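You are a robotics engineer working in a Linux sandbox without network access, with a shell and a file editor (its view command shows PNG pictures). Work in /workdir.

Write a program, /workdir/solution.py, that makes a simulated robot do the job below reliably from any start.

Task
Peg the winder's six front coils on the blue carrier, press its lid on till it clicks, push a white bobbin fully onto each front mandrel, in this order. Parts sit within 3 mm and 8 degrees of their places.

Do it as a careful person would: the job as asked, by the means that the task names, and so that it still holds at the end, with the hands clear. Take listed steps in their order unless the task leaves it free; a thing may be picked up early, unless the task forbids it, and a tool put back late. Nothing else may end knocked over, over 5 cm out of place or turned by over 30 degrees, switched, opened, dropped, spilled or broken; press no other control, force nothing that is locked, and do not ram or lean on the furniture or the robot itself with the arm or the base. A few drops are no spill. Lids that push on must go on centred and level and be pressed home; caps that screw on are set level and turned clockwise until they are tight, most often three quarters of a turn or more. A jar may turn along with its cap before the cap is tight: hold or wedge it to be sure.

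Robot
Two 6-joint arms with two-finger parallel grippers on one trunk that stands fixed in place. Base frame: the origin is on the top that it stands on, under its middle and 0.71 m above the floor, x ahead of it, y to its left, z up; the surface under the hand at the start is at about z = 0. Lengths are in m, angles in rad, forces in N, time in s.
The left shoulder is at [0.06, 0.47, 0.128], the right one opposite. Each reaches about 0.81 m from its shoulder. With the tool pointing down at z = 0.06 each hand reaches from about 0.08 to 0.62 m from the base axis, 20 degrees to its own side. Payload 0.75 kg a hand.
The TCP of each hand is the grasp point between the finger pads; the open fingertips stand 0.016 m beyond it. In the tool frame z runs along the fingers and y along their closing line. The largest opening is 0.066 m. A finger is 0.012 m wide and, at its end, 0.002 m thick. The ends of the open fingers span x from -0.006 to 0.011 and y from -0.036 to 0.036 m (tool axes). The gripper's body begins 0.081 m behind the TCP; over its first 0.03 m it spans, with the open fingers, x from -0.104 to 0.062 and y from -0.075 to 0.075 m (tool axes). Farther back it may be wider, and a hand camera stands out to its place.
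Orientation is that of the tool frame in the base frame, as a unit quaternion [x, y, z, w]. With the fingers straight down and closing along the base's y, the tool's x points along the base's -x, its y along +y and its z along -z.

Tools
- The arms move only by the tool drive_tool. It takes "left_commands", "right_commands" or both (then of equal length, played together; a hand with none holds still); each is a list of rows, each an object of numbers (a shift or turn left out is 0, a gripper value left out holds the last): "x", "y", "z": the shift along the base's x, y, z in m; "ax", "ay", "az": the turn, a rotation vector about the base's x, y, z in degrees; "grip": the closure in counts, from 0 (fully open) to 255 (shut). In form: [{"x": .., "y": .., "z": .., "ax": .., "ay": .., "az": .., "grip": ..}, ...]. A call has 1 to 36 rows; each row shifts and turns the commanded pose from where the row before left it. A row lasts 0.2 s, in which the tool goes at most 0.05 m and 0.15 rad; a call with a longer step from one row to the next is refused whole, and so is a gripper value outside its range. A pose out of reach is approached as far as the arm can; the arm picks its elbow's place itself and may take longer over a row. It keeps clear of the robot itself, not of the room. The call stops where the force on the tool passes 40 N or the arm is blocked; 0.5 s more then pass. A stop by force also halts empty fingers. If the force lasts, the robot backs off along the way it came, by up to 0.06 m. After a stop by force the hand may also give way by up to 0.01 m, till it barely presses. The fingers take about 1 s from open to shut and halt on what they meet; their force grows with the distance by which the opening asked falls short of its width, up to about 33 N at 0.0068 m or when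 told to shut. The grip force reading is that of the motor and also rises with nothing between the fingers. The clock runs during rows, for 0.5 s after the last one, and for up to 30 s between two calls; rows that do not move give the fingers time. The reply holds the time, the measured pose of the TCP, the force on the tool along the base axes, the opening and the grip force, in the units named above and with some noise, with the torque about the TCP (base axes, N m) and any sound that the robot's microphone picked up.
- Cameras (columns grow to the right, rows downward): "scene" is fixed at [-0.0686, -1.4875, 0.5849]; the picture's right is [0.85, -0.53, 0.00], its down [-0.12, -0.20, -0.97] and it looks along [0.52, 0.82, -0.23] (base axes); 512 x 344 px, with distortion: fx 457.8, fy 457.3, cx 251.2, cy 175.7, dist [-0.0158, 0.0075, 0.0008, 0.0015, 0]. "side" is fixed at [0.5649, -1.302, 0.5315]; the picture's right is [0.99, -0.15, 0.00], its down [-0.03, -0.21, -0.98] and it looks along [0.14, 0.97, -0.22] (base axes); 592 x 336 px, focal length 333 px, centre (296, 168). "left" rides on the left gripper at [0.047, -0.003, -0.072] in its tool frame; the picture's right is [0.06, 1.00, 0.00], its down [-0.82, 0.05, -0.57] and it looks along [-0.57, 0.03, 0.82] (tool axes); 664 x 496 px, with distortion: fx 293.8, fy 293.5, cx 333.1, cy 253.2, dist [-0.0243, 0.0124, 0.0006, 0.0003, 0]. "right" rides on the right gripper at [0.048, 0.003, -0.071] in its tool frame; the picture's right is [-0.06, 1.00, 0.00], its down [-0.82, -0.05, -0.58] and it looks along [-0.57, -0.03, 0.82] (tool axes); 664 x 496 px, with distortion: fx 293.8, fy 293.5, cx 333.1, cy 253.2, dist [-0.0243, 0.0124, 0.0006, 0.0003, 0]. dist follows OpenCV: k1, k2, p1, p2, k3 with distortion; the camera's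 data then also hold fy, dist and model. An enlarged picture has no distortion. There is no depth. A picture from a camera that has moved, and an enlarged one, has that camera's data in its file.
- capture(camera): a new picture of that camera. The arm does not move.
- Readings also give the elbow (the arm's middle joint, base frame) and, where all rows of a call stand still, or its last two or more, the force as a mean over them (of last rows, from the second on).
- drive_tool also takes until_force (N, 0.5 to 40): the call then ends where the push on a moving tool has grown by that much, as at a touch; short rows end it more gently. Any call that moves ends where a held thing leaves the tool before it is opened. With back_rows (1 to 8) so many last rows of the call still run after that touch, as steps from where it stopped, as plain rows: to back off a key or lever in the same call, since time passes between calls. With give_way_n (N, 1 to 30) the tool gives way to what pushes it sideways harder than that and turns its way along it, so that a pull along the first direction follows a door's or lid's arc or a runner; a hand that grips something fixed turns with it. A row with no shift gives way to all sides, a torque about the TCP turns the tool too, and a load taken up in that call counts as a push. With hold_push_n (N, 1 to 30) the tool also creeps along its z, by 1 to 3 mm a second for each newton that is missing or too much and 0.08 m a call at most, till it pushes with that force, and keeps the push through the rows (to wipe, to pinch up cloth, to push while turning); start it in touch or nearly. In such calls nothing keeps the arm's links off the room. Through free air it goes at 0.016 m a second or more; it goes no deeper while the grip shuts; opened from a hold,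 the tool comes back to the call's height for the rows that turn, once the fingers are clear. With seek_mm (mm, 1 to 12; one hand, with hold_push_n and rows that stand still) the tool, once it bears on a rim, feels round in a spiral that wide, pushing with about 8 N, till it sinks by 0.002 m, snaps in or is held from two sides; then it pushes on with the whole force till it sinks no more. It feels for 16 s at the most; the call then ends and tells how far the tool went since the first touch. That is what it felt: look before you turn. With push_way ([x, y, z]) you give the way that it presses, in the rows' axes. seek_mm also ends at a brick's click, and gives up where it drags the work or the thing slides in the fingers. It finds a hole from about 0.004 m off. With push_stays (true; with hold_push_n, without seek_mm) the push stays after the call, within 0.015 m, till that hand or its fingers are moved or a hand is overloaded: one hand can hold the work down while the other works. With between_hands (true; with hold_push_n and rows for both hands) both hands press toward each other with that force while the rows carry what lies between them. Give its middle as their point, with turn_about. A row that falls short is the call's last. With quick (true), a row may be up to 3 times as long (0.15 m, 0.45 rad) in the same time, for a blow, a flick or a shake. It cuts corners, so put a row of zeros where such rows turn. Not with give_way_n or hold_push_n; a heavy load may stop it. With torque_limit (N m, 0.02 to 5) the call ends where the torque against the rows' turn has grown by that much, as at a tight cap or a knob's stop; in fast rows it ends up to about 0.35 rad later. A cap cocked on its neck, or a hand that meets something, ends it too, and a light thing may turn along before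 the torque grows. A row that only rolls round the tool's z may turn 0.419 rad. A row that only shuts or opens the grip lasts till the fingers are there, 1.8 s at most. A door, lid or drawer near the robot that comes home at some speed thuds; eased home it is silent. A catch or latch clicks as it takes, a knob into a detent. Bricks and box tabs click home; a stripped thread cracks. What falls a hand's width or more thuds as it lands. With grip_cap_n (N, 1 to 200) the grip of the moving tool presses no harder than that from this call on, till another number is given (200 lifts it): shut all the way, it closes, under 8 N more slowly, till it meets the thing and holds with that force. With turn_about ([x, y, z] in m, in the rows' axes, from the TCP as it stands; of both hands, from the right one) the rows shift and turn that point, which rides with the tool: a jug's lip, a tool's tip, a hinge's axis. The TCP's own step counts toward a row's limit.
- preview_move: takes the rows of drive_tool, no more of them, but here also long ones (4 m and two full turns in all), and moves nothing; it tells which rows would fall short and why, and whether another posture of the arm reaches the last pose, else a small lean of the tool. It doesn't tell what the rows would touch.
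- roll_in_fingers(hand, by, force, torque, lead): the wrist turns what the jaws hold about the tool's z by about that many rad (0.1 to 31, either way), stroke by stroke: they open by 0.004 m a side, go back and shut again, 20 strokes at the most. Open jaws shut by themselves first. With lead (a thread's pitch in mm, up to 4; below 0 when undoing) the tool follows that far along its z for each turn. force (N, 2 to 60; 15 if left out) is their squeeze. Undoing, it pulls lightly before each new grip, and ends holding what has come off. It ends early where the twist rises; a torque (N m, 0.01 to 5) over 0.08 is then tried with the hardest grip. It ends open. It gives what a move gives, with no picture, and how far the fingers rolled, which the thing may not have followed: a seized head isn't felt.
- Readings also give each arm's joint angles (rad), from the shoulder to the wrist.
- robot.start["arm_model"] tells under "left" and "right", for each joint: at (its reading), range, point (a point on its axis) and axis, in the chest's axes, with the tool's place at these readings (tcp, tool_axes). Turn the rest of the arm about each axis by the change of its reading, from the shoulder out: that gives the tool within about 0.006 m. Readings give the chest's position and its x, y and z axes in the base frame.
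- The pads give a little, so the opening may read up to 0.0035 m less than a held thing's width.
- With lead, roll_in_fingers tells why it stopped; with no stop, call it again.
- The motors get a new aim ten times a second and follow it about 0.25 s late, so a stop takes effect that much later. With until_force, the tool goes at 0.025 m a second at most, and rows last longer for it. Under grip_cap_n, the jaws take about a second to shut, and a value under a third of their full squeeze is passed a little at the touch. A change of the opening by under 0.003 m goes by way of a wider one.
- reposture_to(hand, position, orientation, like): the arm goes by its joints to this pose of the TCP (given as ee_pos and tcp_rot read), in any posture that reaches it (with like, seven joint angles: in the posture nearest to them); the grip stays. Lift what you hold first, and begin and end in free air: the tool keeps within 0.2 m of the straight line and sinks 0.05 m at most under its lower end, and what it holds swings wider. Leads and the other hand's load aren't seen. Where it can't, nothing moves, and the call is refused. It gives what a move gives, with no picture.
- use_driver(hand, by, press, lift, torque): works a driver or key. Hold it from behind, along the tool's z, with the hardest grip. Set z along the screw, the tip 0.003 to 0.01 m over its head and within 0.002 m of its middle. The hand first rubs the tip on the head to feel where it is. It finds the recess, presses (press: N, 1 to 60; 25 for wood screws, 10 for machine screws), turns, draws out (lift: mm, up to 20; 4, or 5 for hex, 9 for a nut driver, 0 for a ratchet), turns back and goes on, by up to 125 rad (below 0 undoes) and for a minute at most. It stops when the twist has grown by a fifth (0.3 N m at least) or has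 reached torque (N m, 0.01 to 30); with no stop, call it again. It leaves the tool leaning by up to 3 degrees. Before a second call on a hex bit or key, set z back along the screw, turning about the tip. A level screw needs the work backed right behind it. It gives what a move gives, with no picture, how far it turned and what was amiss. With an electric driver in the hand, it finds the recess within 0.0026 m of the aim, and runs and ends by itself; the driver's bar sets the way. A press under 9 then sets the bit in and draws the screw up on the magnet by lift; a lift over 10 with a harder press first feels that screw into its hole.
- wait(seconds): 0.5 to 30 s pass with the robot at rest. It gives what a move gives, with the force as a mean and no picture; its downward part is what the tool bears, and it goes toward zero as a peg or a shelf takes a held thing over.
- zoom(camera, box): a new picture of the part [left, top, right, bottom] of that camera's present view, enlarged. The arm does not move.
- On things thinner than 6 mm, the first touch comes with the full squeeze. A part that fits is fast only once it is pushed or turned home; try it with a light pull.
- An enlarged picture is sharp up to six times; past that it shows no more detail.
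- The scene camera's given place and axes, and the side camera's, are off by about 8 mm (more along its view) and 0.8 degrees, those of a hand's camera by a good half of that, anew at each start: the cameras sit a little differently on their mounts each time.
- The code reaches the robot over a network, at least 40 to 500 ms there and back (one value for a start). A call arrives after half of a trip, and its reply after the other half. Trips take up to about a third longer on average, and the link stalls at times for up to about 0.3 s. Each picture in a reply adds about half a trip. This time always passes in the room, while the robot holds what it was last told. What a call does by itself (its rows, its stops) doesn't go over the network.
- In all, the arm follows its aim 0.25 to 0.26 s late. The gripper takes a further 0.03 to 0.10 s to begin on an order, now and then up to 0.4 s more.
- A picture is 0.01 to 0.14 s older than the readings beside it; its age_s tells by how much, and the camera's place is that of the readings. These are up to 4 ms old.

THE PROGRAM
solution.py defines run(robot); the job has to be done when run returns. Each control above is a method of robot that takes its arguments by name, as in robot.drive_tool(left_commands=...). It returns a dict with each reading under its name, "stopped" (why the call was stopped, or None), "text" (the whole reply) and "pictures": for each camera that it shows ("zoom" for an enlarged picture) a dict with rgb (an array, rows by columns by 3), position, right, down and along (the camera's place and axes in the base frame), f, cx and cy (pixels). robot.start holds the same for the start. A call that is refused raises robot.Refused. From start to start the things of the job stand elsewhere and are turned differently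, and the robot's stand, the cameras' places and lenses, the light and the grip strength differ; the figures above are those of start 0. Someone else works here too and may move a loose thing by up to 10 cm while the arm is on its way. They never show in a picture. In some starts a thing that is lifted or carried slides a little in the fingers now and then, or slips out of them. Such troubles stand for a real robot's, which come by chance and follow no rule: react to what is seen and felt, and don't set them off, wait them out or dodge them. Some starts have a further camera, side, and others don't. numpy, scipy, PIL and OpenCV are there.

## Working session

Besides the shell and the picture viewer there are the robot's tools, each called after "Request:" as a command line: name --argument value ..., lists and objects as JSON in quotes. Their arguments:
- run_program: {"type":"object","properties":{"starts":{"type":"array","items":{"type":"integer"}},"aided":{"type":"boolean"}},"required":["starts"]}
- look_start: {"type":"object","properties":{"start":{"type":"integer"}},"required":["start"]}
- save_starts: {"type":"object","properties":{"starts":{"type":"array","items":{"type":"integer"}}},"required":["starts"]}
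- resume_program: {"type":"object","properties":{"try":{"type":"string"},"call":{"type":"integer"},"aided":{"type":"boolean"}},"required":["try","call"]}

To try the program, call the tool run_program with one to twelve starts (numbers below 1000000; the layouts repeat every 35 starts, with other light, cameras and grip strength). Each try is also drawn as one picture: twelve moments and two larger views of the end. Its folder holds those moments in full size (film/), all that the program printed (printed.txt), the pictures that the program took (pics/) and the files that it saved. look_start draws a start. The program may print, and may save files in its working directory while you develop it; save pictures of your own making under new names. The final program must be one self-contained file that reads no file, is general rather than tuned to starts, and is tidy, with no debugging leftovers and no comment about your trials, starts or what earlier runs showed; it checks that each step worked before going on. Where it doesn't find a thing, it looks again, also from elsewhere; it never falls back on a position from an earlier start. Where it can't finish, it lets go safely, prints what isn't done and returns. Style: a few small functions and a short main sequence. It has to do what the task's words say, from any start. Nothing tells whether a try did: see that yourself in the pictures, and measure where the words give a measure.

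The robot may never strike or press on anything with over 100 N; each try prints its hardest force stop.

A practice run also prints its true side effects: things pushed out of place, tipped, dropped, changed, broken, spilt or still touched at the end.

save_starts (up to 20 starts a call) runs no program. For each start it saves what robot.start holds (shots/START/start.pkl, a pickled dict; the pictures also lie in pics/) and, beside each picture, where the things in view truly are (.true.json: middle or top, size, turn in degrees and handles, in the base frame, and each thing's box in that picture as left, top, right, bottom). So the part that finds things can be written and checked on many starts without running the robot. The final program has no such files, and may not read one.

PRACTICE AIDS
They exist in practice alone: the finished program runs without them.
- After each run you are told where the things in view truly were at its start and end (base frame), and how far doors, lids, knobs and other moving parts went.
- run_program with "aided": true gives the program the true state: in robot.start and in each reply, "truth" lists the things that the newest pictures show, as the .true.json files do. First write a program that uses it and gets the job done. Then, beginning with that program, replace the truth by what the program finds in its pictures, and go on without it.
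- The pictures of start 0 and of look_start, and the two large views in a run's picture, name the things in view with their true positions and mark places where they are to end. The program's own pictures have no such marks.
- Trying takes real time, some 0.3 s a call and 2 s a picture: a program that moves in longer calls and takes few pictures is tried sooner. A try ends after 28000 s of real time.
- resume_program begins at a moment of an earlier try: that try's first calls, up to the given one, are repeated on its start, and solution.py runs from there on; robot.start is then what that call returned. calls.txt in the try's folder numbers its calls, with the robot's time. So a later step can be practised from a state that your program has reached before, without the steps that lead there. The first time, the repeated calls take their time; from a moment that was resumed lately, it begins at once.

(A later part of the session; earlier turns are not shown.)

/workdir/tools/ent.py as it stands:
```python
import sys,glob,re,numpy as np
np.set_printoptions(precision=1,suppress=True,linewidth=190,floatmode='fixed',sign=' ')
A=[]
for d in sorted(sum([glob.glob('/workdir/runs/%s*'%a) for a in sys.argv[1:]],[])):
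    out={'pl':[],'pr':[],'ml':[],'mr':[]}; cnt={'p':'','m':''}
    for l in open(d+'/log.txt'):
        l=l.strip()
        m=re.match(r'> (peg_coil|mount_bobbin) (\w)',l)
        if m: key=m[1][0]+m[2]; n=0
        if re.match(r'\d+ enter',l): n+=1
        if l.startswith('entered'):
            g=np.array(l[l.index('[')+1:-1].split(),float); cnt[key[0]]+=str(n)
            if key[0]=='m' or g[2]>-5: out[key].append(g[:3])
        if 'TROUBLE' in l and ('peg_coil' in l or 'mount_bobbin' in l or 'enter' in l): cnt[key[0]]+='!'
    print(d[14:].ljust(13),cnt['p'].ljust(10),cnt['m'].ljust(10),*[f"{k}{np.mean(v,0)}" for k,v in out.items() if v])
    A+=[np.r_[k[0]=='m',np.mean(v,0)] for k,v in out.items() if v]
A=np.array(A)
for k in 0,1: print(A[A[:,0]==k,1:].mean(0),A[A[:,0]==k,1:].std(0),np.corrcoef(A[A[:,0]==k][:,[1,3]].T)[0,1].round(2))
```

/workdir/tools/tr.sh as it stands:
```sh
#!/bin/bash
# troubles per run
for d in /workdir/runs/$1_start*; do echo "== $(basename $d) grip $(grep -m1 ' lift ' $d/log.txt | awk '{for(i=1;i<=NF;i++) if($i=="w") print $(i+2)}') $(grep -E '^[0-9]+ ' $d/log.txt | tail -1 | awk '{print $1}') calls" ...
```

Request:
run_program --starts '[22,13,21,34,25,26,27,28,29,30,32,33]'

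```text
start 22: the program ran to its end; ended at 839 s after 596 calls; force stops 0; side effects: none; picture: runs/031_start22/film.png
truly, at the start (base frame, m): blue coil carrier middle [0.291, 0.103, 0.013], turned -93.0 degrees; wound coil middle [0.448, 0.124, 0.227], turned -90.0 degrees; wound coil middle [0.448, 0.024, 0.227], turned -90.0 degrees; wound coil middle [0.448, -0.076, 0.227], turned -90.0 degrees; wound coil middle [0.448, -0.176, 0.227], turned -90.0 degrees; wound coil middle [0.448, -0.276, 0.227], turned -90.0 degrees; wound coil middle [0.448, -0.376, 0.227], turned -90.0 degrees; clear carrier lid middle [0.237, -0.062, 0.024], turned -102.0 degrees; wound coil middle [0.685, 0.024, 0.297], turned -90.0 degrees; wound coil middle [0.685, -0.076, 0.297], turned -90.0 degrees; wound coil middle [0.685, -0.176, 0.297], turned -90.0 degrees; wound coil middle [0.685, -0.276, 0.297], turned -90.0 degrees; wound coil middle [0.685, -0.376, 0.297], turned -90.0 degrees; white bobbin middle [0.288, -0.325, 0.019], turned -72.0 degrees; white bobbin middle [0.302, -0.366, 0.019], turned -72.0 degrees; white bobbin middle [0.315, -0.408, 0.019], turned -72.0 degrees
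truly, at the end (base frame, m): blue coil carrier middle [0.192, 0.057, 0.013], turned -85.0 degrees; wound coil middle [0.209, 0.103, 0.021], turned -85.0 degrees; wound coil middle [0.167, 0.099, 0.021], turned -85.0 degrees; wound coil middle [0.212, 0.059, 0.021], turned -85.0 degrees; wound coil middle [0.171, 0.056, 0.021], turned -85.0 degrees; wound coil middle [0.216, 0.015, 0.021], turned -85.0 degrees; wound coil middle [0.174, 0.012, 0.021], turned -85.0 degrees; clear carrier lid middle [0.192, 0.057, 0.03], turned -86.0 degrees; wound coil middle [0.685, 0.024, 0.297], turned -90.0 degrees; wound coil middle [0.685, -0.076, 0.297], turned -90.0 degrees; wound coil middle [0.685, -0.176, 0.297], turned -90.0 degrees; wound coil middle [0.685, -0.276, 0.297], turned -90.0 degrees; wound coil middle [0.685, -0.376, 0.297], turned -90.0 degrees; white bobbin middle [0.449, -0.376, 0.227], turned -90.0 degrees; white bobbin middle [0.449, 0.024, 0.227], turned -90.0 degrees; white bobbin middle [0.449, 0.124, 0.227], turned -90.0 degrees

start 13: the program ran to its end; ended at 981 s after 651 calls; force stops 0; side effects: none; picture: runs/031_start13/film.png
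truly, at the start (base frame, m): blue coil carrier middle [0.209, 0.041, 0.013], turned -87.0 degrees; wound coil middle [0.398, 0.074, 0.227], turned -90.0 degrees; wound coil middle [0.398, -0.026, 0.227], turned -90.0 degrees; wound coil middle [0.398, -0.126, 0.227], turned -90.0 degrees; wound coil middle [0.398, -0.226, 0.227], turned -90.0 degrees; wound coil middle [0.398, -0.326, 0.227], turned -90.0 degrees; wound coil middle [0.398, -0.426, 0.227], turned -90.0 degrees; clear carrier lid middle [0.263, -0.124, 0.024], turned -83.0 degrees; wound coil middle [0.635, 0.074, 0.297], turned -90.0 degrees; wound coil middle [0.635, -0.026, 0.297], turned -90.0 degrees; wound coil middle [0.635, -0.126, 0.297], turned -90.0 degrees; wound coil middle [0.635, -0.226, 0.297], turned -90.0 degrees; wound coil middle [0.635, -0.326, 0.297], turned -90.0 degrees; wound coil middle [0.635, -0.426, 0.297], turned -90.0 degrees; white bobbin middle [0.229, -0.365, 0.019], turned -74.0 degrees; white bobbin middle [0.241, -0.408, 0.019], turned -74.0 degrees
truly, at the end (base frame, m): blue coil carrier middle [0.203, 0.05, 0.013], turned -92.0 degrees; wound coil middle [0.226, 0.093, 0.021], turned -92.0 degrees; wound coil middle [0.184, 0.095, 0.021], turned -92.0 degrees; wound coil middle [0.224, 0.049, 0.021], turned -92.0 degrees; wound coil middle [0.182, 0.051, 0.021], turned -92.0 degrees; wound coil middle [0.223, 0.006, 0.021], turned -93.0 degrees; wound coil middle [0.181, 0.007, 0.021], turned -93.0 degrees; clear carrier lid middle [0.203, 0.05, 0.03], turned -92.0 degrees; wound coil middle [0.635, 0.074, 0.297], turned -90.0 degrees; wound coil middle [0.635, -0.026, 0.297], turned -90.0 degrees; wound coil middle [0.635, -0.126, 0.297], turned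 -90.0 degrees; wound coil middle [0.635, -0.226, 0.297], turned -90.0 degrees; wound coil middle [0.635, -0.326, 0.297], turned -90.0 degrees; wound coil middle [0.635, -0.426, 0.297], turned -90.0 degrees; white bobbin middle [0.399, -0.326, 0.227], turned -90.0 degrees; white bobbin middle [0.399, 0.074, 0.227], turned -90.0 degrees

start 21: the program ran to its end; ended at 847 s after 606 calls; force stops 0; side effects: none; picture: runs/031_start21/film.png
truly, at the start (base frame, m): blue coil carrier middle [0.231, 0.093, 0.013], turned -91.0 degrees; wound coil middle [0.398, 0.124, 0.227], turned -90.0 degrees; wound coil middle [0.398, 0.024, 0.227], turned -90.0 degrees; wound coil middle [0.398, -0.076, 0.227], turned -90.0 degrees; wound coil middle [0.398, -0.176, 0.227], turned -90.0 degrees; wound coil middle [0.398, -0.276, 0.227], turned -90.0 degrees; wound coil middle [0.398, -0.376, 0.227], turned -90.0 degrees; clear carrier lid middle [0.227, -0.078, 0.024], turned -81.0 degrees; wound coil middle [0.635, 0.124, 0.297], turned -90.0 degrees; wound coil middle [0.635, 0.024, 0.297], turned -90.0 degrees; wound coil middle [0.635, -0.076, 0.297], turned -90.0 degrees; wound coil middle [0.635, -0.176, 0.297], turned -90.0 degrees; wound coil middle [0.635, -0.276, 0.297], turned -90.0 degrees; wound coil middle [0.635, -0.376, 0.297], turned -90.0 degrees; white bobbin middle [0.227, -0.318, 0.019], turned -71.0 degrees; white bobbin middle [0.241, -0.359, 0.019], turned -71.0 degrees
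truly, at the end (base frame, m): blue coil carrier middle [0.198, 0.05, 0.013], turned -90.0 degrees; wound coil middle [0.218, 0.093, 0.021], turned -89.0 degrees; wound coil middle [0.176, 0.093, 0.021], turned -90.0 degrees; wound coil middle [0.219, 0.049, 0.021], turned -89.0 degrees; wound coil middle [0.177, 0.049, 0.021], turned -90.0 degrees; wound coil middle [0.219, 0.006, 0.021], turned -90.0 degrees; wound coil middle [0.177, 0.005, 0.021], turned -90.0 degrees; clear carrier lid middle [0.198, 0.05, 0.03], turned -90.0 degrees; wound coil middle [0.635, 0.124, 0.297], turned -90.0 degrees; wound coil middle [0.635, 0.024, 0.297], turned -90.0 degrees; wound coil middle [0.635, -0.076, 0.297], turned -90.0 degrees; wound coil middle [0.635, -0.176, 0.297], turned -90.0 degrees; wound coil middle [0.635, -0.276, 0.297], turned -90.0 degrees; wound coil middle [0.635, -0.376, 0.297], turned -90.0 degrees; white bobbin middle [0.399, -0.376, 0.227], turned -90.0 degrees; white bobbin middle [0.399, 0.024, 0.227], turned -90.0 degrees

start 34: the program ran to its end; ended at 945 s after 645 calls; force stops 0; side effects: none; picture: runs/031_start34/film.png
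truly, at the start (base frame, m): blue coil carrier middle [0.255, 0.098, 0.013], turned -89.0 degrees; wound coil middle [0.398, 0.124, 0.227], turned -90.0 degrees; wound coil middle [0.398, 0.024, 0.227], turned -90.0 degrees; wound coil middle [0.398, -0.076, 0.227], turned -90.0 degrees; wound coil middle [0.398, -0.176, 0.227], turned -90.0 degrees; wound coil middle [0.398, -0.276, 0.227], turned -90.0 degrees; wound coil middle [0.398, -0.376, 0.227], turned -90.0 degrees; clear carrier lid middle [0.243, -0.086, 0.024], turned -155.0 degrees; wound coil middle [0.635, 0.124, 0.297], turned -90.0 degrees; wound coil middle [0.635, 0.024, 0.297], turned -90.0 degrees; wound coil middle [0.635, -0.076, 0.297], turned -90.0 degrees; wound coil middle [0.635, -0.176, 0.297], turned -90.0 degrees; wound coil middle [0.635, -0.276, 0.297], turned -90.0 degrees; wound coil middle [0.635, -0.376, 0.297], turned -90.0 degrees; white bobbin middle [0.242, -0.343, 0.019], turned -67.0 degrees; white bobbin middle [0.259, -0.383, 0.019], turned -67.0 degrees
truly, at the end (base frame, m): blue coil carrier middle [0.197, 0.062, 0.013], turned -91.0 degrees; wound coil middle [0.219, 0.106, 0.021], turned -91.0 degrees; wound coil middle [0.177, 0.107, 0.021], turned -91.0 degrees; wound coil middle [0.218, 0.062, 0.021], turned -93.0 degrees; wound coil middle [0.176, 0.063, 0.021], turned -93.0 degrees; wound coil middle [0.217, 0.018, 0.021], turned -91.0 degrees; wound coil middle [0.175, 0.019, 0.021], turned -90.0 degrees; clear carrier lid middle [0.197, 0.062, 0.03], turned 89.0 degrees; wound coil middle [0.635, 0.124, 0.297], turned -90.0 degrees; wound coil middle [0.635, 0.024, 0.297], turned -90.0 degrees; wound coil middle [0.635, -0.076, 0.297], turned -90.0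 degrees; wound coil middle [0.635, -0.176, 0.297], turned -90.0 degrees; wound coil middle [0.635, -0.276, 0.297], turned -90.0 degrees; wound coil middle [0.635, -0.376, 0.297], turned -90.0 degrees; white bobbin middle [0.399, -0.376, 0.227], turned -90.0 degrees; white bobbin middle [0.399, 0.024, 0.227], turned -90.0 degrees

start 25: the program ran to its end; ended at 852 s after 593 calls; force stops 0; side effects: none; picture: runs/031_start25/film.png
truly, at the start (base frame, m): blue coil carrier middle [0.239, 0.083, 0.013], turned -90.0 degrees; wound coil middle [0.448, 0.124, 0.227], turned -90.0 degrees; wound coil middle [0.448, 0.024, 0.227], turned -90.0 degrees; wound coil middle [0.448, -0.076, 0.227], turned -90.0 degrees; wound coil middle [0.448, -0.176, 0.227], turned -90.0 degrees; wound coil middle [0.448, -0.276, 0.227], turned -90.0 degrees; wound coil middle [0.448, -0.376, 0.227], turned -90.0 degrees; clear carrier lid middle [0.302, -0.08, 0.024], turned -97.0 degrees; wound coil middle [0.685, 0.124, 0.297], turned -90.0 degrees; wound coil middle [0.685, 0.024, 0.297], turned -90.0 degrees; wound coil middle [0.685, -0.076, 0.297], turned -90.0 degrees; wound coil middle [0.685, -0.176, 0.297], turned -90.0 degrees; wound coil middle [0.685, -0.276, 0.297], turned -90.0 degrees; wound coil middle [0.685, -0.376, 0.297], turned -90.0 degrees; white bobbin middle [0.268, -0.325, 0.019], turned -60.0 degrees; white bobbin middle [0.29, -0.363, 0.019], turned -60.0 degrees
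truly, at the end (base frame, m): blue coil carrier middle [0.212, 0.053, 0.013], turned -91.0 degrees; wound coil middle [0.233, 0.097, 0.021], turned -91.0 degrees; wound coil middle [0.191, 0.098, 0.021], turned -91.0 degrees; wound coil middle [0.233, 0.053, 0.021], turned -91.0 degrees; wound coil middle [0.191, 0.054, 0.021], turned -92.0 degrees; wound coil middle [0.232, 0.009, 0.021], turned -91.0 degrees; wound coil middle [0.19, 0.01, 0.021], turned -91.0 degrees; clear carrier lid middle [0.212, 0.053, 0.03], turned -91.0 degrees; wound coil middle [0.685, 0.124, 0.297], turned -90.0 degrees; wound coil middle [0.685, 0.024, 0.297], turned -90.0 degrees; wound coil middle [0.685, -0.076, 0.297], turned -90.0 degrees; wound coil middle [0.685, -0.176, 0.297], turned -90.0 degrees; wound coil middle [0.685, -0.276, 0.297], turned -90.0 degrees; wound coil middle [0.685, -0.376, 0.297], turned -90.0 degrees; white bobbin middle [0.449, -0.276, 0.227], turned -90.0 degrees; white bobbin middle [0.449, 0.024, 0.227], turned -90.0 degrees

start 26: the program ran to its end; ended at 894 s after 631 calls; force stops 0; side effects: none; picture: runs/031_start26/film.png
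truly, at the start (base frame, m): blue coil carrier middle [0.241, 0.089, 0.013], turned -85.0 degrees; wound coil middle [0.448, 0.124, 0.227], turned -90.0 degrees; wound coil middle [0.448, 0.024, 0.227], turned -90.0 degrees; wound coil middle [0.448, -0.076, 0.227], turned -90.0 degrees; wound coil middle [0.448, -0.176, 0.227], turned -90.0 degrees; wound coil middle [0.448, -0.276, 0.227], turned -90.0 degrees; wound coil middle [0.448, -0.376, 0.227], turned -90.0 degrees; clear carrier lid middle [0.291, -0.074, 0.024], turned -84.0 degrees; wound coil middle [0.685, 0.124, 0.297], turned -90.0 degrees; wound coil middle [0.685, 0.024, 0.297], turned -90.0 degrees; wound coil middle [0.685, -0.076, 0.297], turned -90.0 degrees; wound coil middle [0.685, -0.176, 0.297], turned -90.0 degrees; wound coil middle [0.685, -0.276, 0.297], turned -90.0 degrees; wound coil middle [0.685, -0.376, 0.297], turned -90.0 degrees; white bobbin middle [0.308, -0.342, 0.019], turned -99.0 degrees; white bobbin middle [0.302, -0.385, 0.019], turned -99.0 degrees
truly, at the end (base frame, m): blue coil carrier middle [0.21, 0.057, 0.013], turned -92.0 degrees; wound coil middle [0.232, 0.101, 0.021], turned -91.0 degrees; wound coil middle [0.191, 0.102, 0.021], turned -92.0 degrees; wound coil middle [0.231, 0.057, 0.021], turned -93.0 degrees; wound coil middle [0.189, 0.058, 0.021], turned -93.0 degrees; wound coil middle [0.23, 0.013, 0.021], turned -92.0 degrees; wound coil middle [0.188, 0.014, 0.021], turned -93.0 degrees; clear carrier lid middle [0.21, 0.057, 0.03], turned -92.0 degrees; wound coil middle [0.685, 0.124, 0.297], turned -90.0 degrees; wound coil middle [0.685, 0.024, 0.297], turned -90.0 degrees; wound coil middle [0.685, -0.076, 0.297], turned -90.0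 degrees; wound coil middle [0.685, -0.176, 0.297], turned -90.0 degrees; wound coil middle [0.685, -0.276, 0.297], turned -90.0 degrees; wound coil middle [0.685, -0.376, 0.297], turned -90.0 degrees; white bobbin middle [0.449, 0.124, 0.227], turned -90.0 degrees; white bobbin middle [0.449, 0.024, 0.227], turned -90.0 degrees

start 27: the program ran to its end; ended at 1029 s after 631 calls; force stops 0; side effects: none; picture: runs/031_start27/film.png
truly, at the start (base frame, m): blue coil carrier middle [0.292, 0.088, 0.013], turned -90.0 degrees; wound coil middle [0.448, 0.124, 0.227], turned -90.0 degrees; wound coil middle [0.448, 0.024, 0.227], turned -90.0 degrees; wound coil middle [0.448, -0.076, 0.227], turned -90.0 degrees; wound coil middle [0.448, -0.176, 0.227], turned -90.0 degrees; wound coil middle [0.448, -0.276, 0.227], turned -90.0 degrees; wound coil middle [0.448, -0.376, 0.227], turned -90.0 degrees; clear carrier lid middle [0.292, -0.08, 0.024], turned -91.0 degrees; wound coil middle [0.685, 0.124, 0.297], turned -90.0 degrees; wound coil middle [0.685, 0.024, 0.297], turned -90.0 degrees; wound coil middle [0.685, -0.076, 0.297], turned -90.0 degrees; wound coil middle [0.685, -0.176, 0.297], turned -90.0 degrees; wound coil middle [0.685, -0.276, 0.297], turned -90.0 degrees; wound coil middle [0.685, -0.376, 0.297], turned -90.0 degrees; white bobbin middle [0.289, -0.319, 0.019], turned -105.0 degrees; white bobbin middle [0.278, -0.362, 0.019], turned -105.0 degrees
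truly, at the end (base frame, m): blue coil carrier middle [0.203, 0.054, 0.013], turned -88.0 degrees; wound coil middle [0.223, 0.098, 0.021], turned -88.0 degrees; wound coil middle [0.181, 0.097, 0.021], turned -89.0 degrees; wound coil middle [0.224, 0.054, 0.021], turned -88.0 degrees; wound coil middle [0.182, 0.053, 0.021], turned -88.0 degrees; wound coil middle [0.225, 0.01, 0.021], turned -88.0 degrees; wound coil middle [0.184, 0.009, 0.021], turned -88.0 degrees; clear carrier lid middle [0.203, 0.054, 0.03], turned -88.0 degrees; wound coil middle [0.685, 0.124, 0.297], turned -90.0 degrees; wound coil middle [0.685, 0.024, 0.297], turned -90.0 degrees; wound coil middle [0.685, -0.076, 0.297], turned -90.0 degrees; wound coil middle [0.685, -0.176, 0.297], turned -90.0 degrees; wound coil middle [0.685, -0.276, 0.297], turned -90.0 degrees; wound coil middle [0.685, -0.376, 0.297], turned -90.0 degrees; white bobbin middle [0.449, 0.124, 0.227], turned -90.0 degrees; white bobbin middle [0.449, 0.024, 0.227], turned -90.0 degrees

start 28: the program ran to its end; ended at 1015 s after 657 calls; force stops 1, the hardest at 40 N; side effects: none; picture: runs/031_start28/film.png
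truly, at the start (base frame, m): blue coil carrier middle [0.169, 0.049, 0.013], turned -82.0 degrees; wound coil middle [0.398, 0.074, 0.227], turned -90.0 degrees; wound coil middle [0.398, -0.026, 0.227], turned -90.0 degrees; wound coil middle [0.398, -0.126, 0.227], turned -90.0 degrees; wound coil middle [0.398, -0.226, 0.227], turned -90.0 degrees; wound coil middle [0.398, -0.326, 0.227], turned -90.0 degrees; wound coil middle [0.398, -0.426, 0.227], turned -90.0 degrees; clear carrier lid middle [0.197, -0.118, 0.024], turned -82.0 degrees; wound coil middle [0.635, 0.074, 0.297], turned -90.0 degrees; wound coil middle [0.635, -0.026, 0.297], turned -90.0 degrees; wound coil middle [0.635, -0.126, 0.297], turned -90.0 degrees; wound coil middle [0.635, -0.226, 0.297], turned -90.0 degrees; wound coil middle [0.635, -0.326, 0.297], turned -90.0 degrees; wound coil middle [0.635, -0.426, 0.297], turned -90.0 degrees; white bobbin middle [0.22, -0.38, 0.019], turned -69.0 degrees; white bobbin middle [0.236, -0.421, 0.019], turned -69.0 degrees
truly, at the end (base frame, m): blue coil carrier middle [0.201, 0.052, 0.013], turned -88.0 degrees; wound coil middle [0.179, 0.095, 0.021], turned -88.0 degrees; wound coil middle [0.223, 0.053, 0.021], turned -88.0 degrees; wound coil middle [0.181, 0.051, 0.021], turned -88.0 degrees; wound coil middle [0.224, 0.009, 0.021], turned -88.0 degrees; wound coil middle [0.182, 0.008, 0.021], turned -87.0 degrees; clear carrier lid middle [0.201, 0.052, 0.03], turned -88.0 degrees; wound coil middle [0.635, 0.074, 0.297], turned -90.0 degrees; wound coil middle [0.635, -0.026, 0.297], turned -90.0 degrees; wound coil middle [0.635, -0.126, 0.297], turned -90.0 degrees; wound coil middle [0.635, -0.226, 0.297], turned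 -90.0 degrees; wound coil middle [0.635, -0.326, 0.297], turned -90.0 degrees; wound coil middle [0.635, -0.426, 0.297], turned -90.0 degrees; white bobbin middle [0.399, -0.326, 0.227], turned -90.0 degrees; white bobbin middle [0.399, -0.026, 0.227], turned -90.0 degrees; white bobbin middle [0.399, 0.074, 0.227], turned -90.0 degrees

start 29: the program ran to its end; ended at 1359 s after 999 calls; force stops 4, the hardest at 46 N; side effects: none; picture: runs/031_start29/film.png
truly, at the start (base frame, m): blue coil carrier middle [0.288, 0.087, 0.013], turned -96.0 degrees; wound coil middle [0.448, 0.124, 0.227], turned -90.0 degrees; wound coil middle [0.448, 0.024, 0.227], turned -90.0 degrees; wound coil middle [0.448, -0.076, 0.227], turned -90.0 degrees; wound coil middle [0.448, -0.176, 0.227], turned -90.0 degrees; wound coil middle [0.448, -0.276, 0.227], turned -90.0 degrees; wound coil middle [0.448, -0.376, 0.227], turned -90.0 degrees; clear carrier lid middle [0.224, -0.08, 0.024], turned -91.0 degrees; wound coil middle [0.685, 0.124, 0.297], turned -90.0 degrees; wound coil middle [0.685, 0.024, 0.297], turned -90.0 degrees; wound coil middle [0.685, -0.076, 0.297], turned -90.0 degrees; wound coil middle [0.685, -0.176, 0.297], turned -90.0 degrees; wound coil middle [0.685, -0.276, 0.297], turned -90.0 degrees; wound coil middle [0.685, -0.376, 0.297], turned -90.0 degrees; white bobbin middle [0.285, -0.367, 0.019], turned -115.0 degrees; white bobbin middle [0.266, -0.407, 0.019], turned -115.0 degrees
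truly, at the end (base frame, m): blue coil carrier middle [0.197, 0.077, 0.013], turned -93.0 degrees; wound coil middle [0.22, 0.119, 0.021], turned -93.0 degrees; wound coil middle [0.179, 0.122, 0.021], turned -94.0 degrees; wound coil middle [0.218, 0.075, 0.021], turned -93.0 degrees; wound coil middle [0.176, 0.078, 0.021], turned -93.0 degrees; wound coil middle [0.215, 0.031, 0.021], turned -93.0 degrees; wound coil middle [0.174, 0.034, 0.021], turned -93.0 degrees; clear carrier lid middle [0.197, 0.077, 0.03], turned -93.0 degrees; wound coil middle [0.685, 0.124, 0.297], turned -90.0 degrees; wound coil middle [0.685, 0.024, 0.297], turned -90.0 degrees; wound coil middle [0.685, -0.076, 0.297], turned -90.0 degrees; wound coil middle [0.685, -0.176, 0.297], turned -90.0 degrees; wound coil middle [0.685, -0.276, 0.297], turned -90.0 degrees; wound coil middle [0.685, -0.376, 0.297], turned -90.0 degrees; white bobbin middle [0.449, 0.124, 0.227], turned -90.0 degrees; white bobbin middle [0.449, 0.024, 0.227], turned -90.0 degrees

start 30: the program ran to its end; ended at 852 s after 575 calls; force stops 0; side effects: none; picture: runs/031_start30/film.png
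truly, at the start (base frame, m): blue coil carrier middle [0.256, 0.09, 0.013], turned -86.0 degrees; wound coil middle [0.448, 0.124, 0.227], turned -90.0 degrees; wound coil middle [0.448, 0.024, 0.227], turned -90.0 degrees; wound coil middle [0.448, -0.076, 0.227], turned -90.0 degrees; wound coil middle [0.448, -0.176, 0.227], turned -90.0 degrees; wound coil middle [0.448, -0.276, 0.227], turned -90.0 degrees; wound coil middle [0.448, -0.376, 0.227], turned -90.0 degrees; clear carrier lid middle [0.249, -0.077, 0.024], turned -85.0 degrees; wound coil middle [0.685, 0.124, 0.297], turned -90.0 degrees; wound coil middle [0.685, -0.076, 0.297], turned -90.0 degrees; wound coil middle [0.685, -0.176, 0.297], turned -90.0 degrees; wound coil middle [0.685, -0.276, 0.297], turned -90.0 degrees; wound coil middle [0.685, -0.376, 0.297], turned -90.0 degrees; white bobbin middle [0.278, -0.343, 0.019], turned -84.0 degrees; white bobbin middle [0.282, -0.387, 0.019], turned -84.0 degrees; white bobbin middle [0.287, -0.43, 0.019], turned -84.0 degrees
truly, at the end (base frame, m): blue coil carrier middle [0.202, 0.055, 0.013], turned -90.0 degrees; wound coil middle [0.223, 0.1, 0.021], turned -90.0 degrees; wound coil middle [0.181, 0.1, 0.021], turned -89.0 degrees; wound coil middle [0.223, 0.056, 0.021], turned -90.0 degrees; wound coil middle [0.181, 0.056, 0.021], turned -90.0 degrees; wound coil middle [0.223, 0.012, 0.021], turned -90.0 degrees; wound coil middle [0.181, 0.012, 0.021], turned -90.0 degrees; clear carrier lid middle [0.202, 0.055, 0.03], turned -90.0 degrees; wound coil middle [0.685, 0.124, 0.297], turned -90.0 degrees; wound coil middle [0.685, -0.076, 0.297], turned -90.0 degrees; wound coil middle [0.685, -0.176, 0.297], turned -90.0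 degrees; wound coil middle [0.685, -0.276, 0.297], turned -90.0 degrees; white bobbin middle [0.449, -0.376, 0.227], turned -90.0 degrees; white bobbin middle [0.449, 0.124, 0.227], turned -90.0 degrees; white bobbin middle [0.449, 0.024, 0.227], turned -90.0 degrees; white bobbin middle [0.449, -0.076, 0.227], turned -90.0 degrees

start 32: the program ran to its end; ended at 983 s after 603 calls; force stops 0; side effects: none; picture: runs/031_start32/film.png
truly, at the start (base frame, m): blue coil carrier middle [0.306, 0.092, 0.013], turned -104.0 degrees; wound coil middle [0.448, 0.124, 0.227], turned -90.0 degrees; wound coil middle [0.448, 0.024, 0.227], turned -90.0 degrees; wound coil middle [0.448, -0.076, 0.227], turned -90.0 degrees; wound coil middle [0.448, -0.176, 0.227], turned -90.0 degrees; wound coil middle [0.448, -0.276, 0.227], turned -90.0 degrees; wound coil middle [0.448, -0.376, 0.227], turned -90.0 degrees; clear carrier lid middle [0.215, -0.079, 0.024], turned -80.0 degrees; wound coil middle [0.685, 0.124, 0.297], turned -90.0 degrees; wound coil middle [0.685, 0.024, 0.297], turned -90.0 degrees; wound coil middle [0.685, -0.076, 0.297], turned -90.0 degrees; wound coil middle [0.685, -0.176, 0.297], turned -90.0 degrees; wound coil middle [0.685, -0.276, 0.297], turned -90.0 degrees; wound coil middle [0.685, -0.376, 0.297], turned -90.0 degrees; white bobbin middle [0.265, -0.332, 0.019], turned -93.0 degrees; white bobbin middle [0.262, -0.375, 0.019], turned -93.0 degrees
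truly, at the end (base frame, m): blue coil carrier middle [0.2, 0.053, 0.013], turned -85.0 degrees; wound coil middle [0.217, 0.099, 0.021], turned -85.0 degrees; wound coil middle [0.175, 0.095, 0.021], turned -85.0 degrees; wound coil middle [0.22, 0.055, 0.021], turned -85.0 degrees; wound coil middle [0.179, 0.051, 0.021], turned -85.0 degrees; wound coil middle [0.224, 0.011, 0.021], turned -85.0 degrees; wound coil middle [0.183, 0.008, 0.021], turned -85.0 degrees; clear carrier lid middle [0.2, 0.053, 0.03], turned -85.0 degrees; wound coil middle [0.685, 0.124, 0.297], turned -90.0 degrees; wound coil middle [0.685, 0.024, 0.297], turned -90.0 degrees; wound coil middle [0.685, -0.076, 0.297], turned -90.0 degrees; wound coil middle [0.685, -0.176, 0.297], turned -90.0 degrees; wound coil middle [0.685, -0.276, 0.297], turned -90.0 degrees; wound coil middle [0.685, -0.376, 0.297], turned -90.0 degrees; white bobbin middle [0.449, -0.376, 0.227], turned -90.0 degrees; white bobbin middle [0.449, 0.124, 0.227], turned -90.0 degrees

start 33: the program ran to its end; ended at 780 s after 574 calls; force stops 0; side effects: none; picture: runs/031_start33/film.png
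truly, at the start (base frame, m): blue coil carrier middle [0.236, 0.093, 0.013], turned -110.0 degrees; wound coil middle [0.448, 0.124, 0.227], turned -90.0 degrees; wound coil middle [0.448, 0.024, 0.227], turned -90.0 degrees; wound coil middle [0.448, -0.076, 0.227], turned -90.0 degrees; wound coil middle [0.448, -0.176, 0.227], turned -90.0 degrees; wound coil middle [0.448, -0.276, 0.227], turned -90.0 degrees; wound coil middle [0.448, -0.376, 0.227], turned -90.0 degrees; clear carrier lid middle [0.258, -0.082, 0.024], turned -93.0 degrees; wound coil middle [0.685, 0.124, 0.297], turned -90.0 degrees; wound coil middle [0.685, 0.024, 0.297], turned -90.0 degrees; wound coil middle [0.685, -0.076, 0.297], turned -90.0 degrees; wound coil middle [0.685, -0.176, 0.297], turned -90.0 degrees; wound coil middle [0.685, -0.276, 0.297], turned -90.0 degrees; wound coil middle [0.685, -0.376, 0.297], turned -90.0 degrees; white bobbin middle [0.283, -0.321, 0.019], turned -87.0 degrees; white bobbin middle [0.286, -0.365, 0.019], turned -87.0 degrees
truly, at the end (base frame, m): blue coil carrier middle [0.199, 0.057, 0.013], turned -91.0 degrees; wound coil middle [0.221, 0.1, 0.021], turned -90.0 degrees; wound coil middle [0.179, 0.101, 0.021], turned -91.0 degrees; wound coil middle [0.22, 0.056, 0.021], turned -91.0 degrees; wound coil middle [0.177, 0.057, 0.021], turned -91.0 degrees; wound coil middle [0.219, 0.012, 0.021], turned -91.0 degrees; wound coil middle [0.177, 0.013, 0.021], turned -91.0 degrees; clear carrier lid middle [0.199, 0.057, 0.03], turned -91.0 degrees; wound coil middle [0.685, 0.124, 0.297], turned -90.0 degrees; wound coil middle [0.685, 0.024, 0.297], turned -90.0 degrees; wound coil middle [0.685, -0.076, 0.297], turned -90.0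 degrees; wound coil middle [0.685, -0.176, 0.297], turned -90.0 degrees; wound coil middle [0.685, -0.276, 0.297], turned -90.0 degrees; white bobbin middle [0.449, -0.376, 0.227], turned -90.0 degrees; white bobbin middle [0.449, 0.024, 0.227], turned -90.0 degrees; white bobbin middle [0.449, 0.124, 0.227], turned -90.0 degrees
```

```bash
cd /workdir; tools/tr.sh 031 200 12; python tools/ent.py 031; python tools/mounts.py 031
```

```text
== 031_start13 grip 32.7 651 calls
at 303 in close_lid : the lid did not click | 
at 626 in mount_bobbin : the mandrel was not seen | 
== 031_start21 grip 32.4 606 calls
== 031_start22 grip 25.3 596 calls
== 031_start25 grip 32.9 593 calls
== 031_start26 grip 32.9 631 calls
== 031_start27 grip 20.9 631 calls
== 031_start28 grip 32.5 657 calls
== 031_start29 grip 22.1 999 calls
at 133 in find : the coil was not found | 
at 154 in find : the coil was not found | 
at 176 in find : the coil was not found | 
at 346 in close_lid : the lid did not click | 
at 530 in grab : the bobbin was not seen | 
at 544 in grab : the fingers did not get round the bobbin | the force on the tool passed its limit 
at 553 in grab : the bobbin was not seen | 
at 562 in grab : the bobbin was not seen | 
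at 601 in grab : the fingers did not get round the bobbin | the force on the tool passed its limit 
at 793 in find : the bobbin was not found | 
at 830 in grab : the fingers missed the bobbin | 
at 874 in grab : the fingers did not get round the bobbin | 
== 031_start30 grip 32.6 575 calls
== 031_start32 grip 23.7 603 calls
== 031_start33 grip 23.3 574 calls
== 031_start34 grip 33.1 645 calls
at 19 in grab : the lid was not seen | 
031_start13   111215     11111!1    pl[-0.7 -1.1  0.4] pr[-0.1  0.6  0.6] ml[ -0.3   0.1 -13.8] mr[ -0.4   0.2 -13.0]
031_start21   111111     442111     pl[ 0.0 -0.2  0.0] pr[-0.9  0.6  0.6] ml[ -2.0  -0.1 -14.1] mr[ -0.4  -0.3 -13.2]
031_start22   111121     122321     pl[ 0.3 -0.3 -0.4] pr[ 0.2  1.1 -0.4] ml[ -0.2  -0.3 -13.0] mr[ -1.2  -0.4 -13.6]
031_start25   111111     1111332    pl[-0.6 -0.8  0.0] pr[-0.8  0.2 -0.3] ml[ -0.3  -0.2 -12.9] mr[ -1.8  -0.5 -13.3]
031_start26   111112     1241112    pl[-0.9  0.3  1.2] pr[-0.7  0.2  0.1] ml[ -2.8   0.7 -14.0] mr[ -0.7   0.3 -13.3]
031_start27   111111     113332     pl[-0.8 -1.1  0.6] pr[-0.4  0.7 -0.5] ml[ -0.7  -0.4 -12.9] mr[ -1.4   0.1 -14.0]
031_start28   111111     411111     pl[-1.4  0.2  1.0] pr[-0.2  0.5 -0.1] ml[ -1.2  -0.1 -14.2] mr[ -0.5   0.3 -13.5]
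031_start29   121131     13333      pl[ 1.1 -0.4  0.8] pr[-0.6 -0.0 -0.5] ml[ -1.1  -0.2 -12.8] mr[ -2.1  -0.3 -13.7]
031_start30   111111     322111     pl[-0.1 -0.4  1.0] pr[ 0.5  1.2  0.4] ml[ -1.3  -1.1 -14.8] mr[ -0.5   0.2 -13.2]
031_start32   611111     121312     pl[-0.4  0.6  1.4] pr[-0.6 -0.2 -0.4] ml[ -0.7  -0.2 -14.2] mr[ -0.8   0.0 -13.9]
031_start33   111112     243133     pl[-0.0 -0.9  0.5] pr[-0.8  0.4 -0.3] ml[ -1.2   0.3 -13.7] mr[ -1.7  -0.3 -13.5]
031_start34   117532     311211     pl[-0.7  0.2  1.8] pr[ 0.2 -0.3  0.5] ml[ -1.0  -0.5 -13.9] mr[ -0.8   0.1 -13.9]
[-0.3  0.0  0.3] [ 0.5  0.6  0.6] -0.09
[ -1.1  -0.1 -13.6] [ 0.6  0.4  0.5] 0.42
71 71
0 mean [-0.0  1.2] std [0.7, 0.79] max [ 1.7  2.1]
0.25 mean [-0.1  1.1] std [0.5, 0.74] max [ 1.1  2.4]
0.5 mean [-0.1  0.9] std [0.67, 0.78] max [ 1.7  2.7]
0.75 mean [-0.1  0.7] std [1.04, 0.89] max [ 2.5  3.0]
1 mean [-0.1  0.5] std [1.47, 1.05] max [ 3.6  3.2]
raw [-0.1  0.6] [1.43, 1.33]
engaged depth past tip [ 2.0  2.2  3.0  3.5  4.0  4.4  4.7]
miss depth [-1.0 -0.4 -0.0  0.4  0.7  1.2  1.5]
end [-1.1  2.1  3.1  3.8  4.4  5.6  6.3]
```

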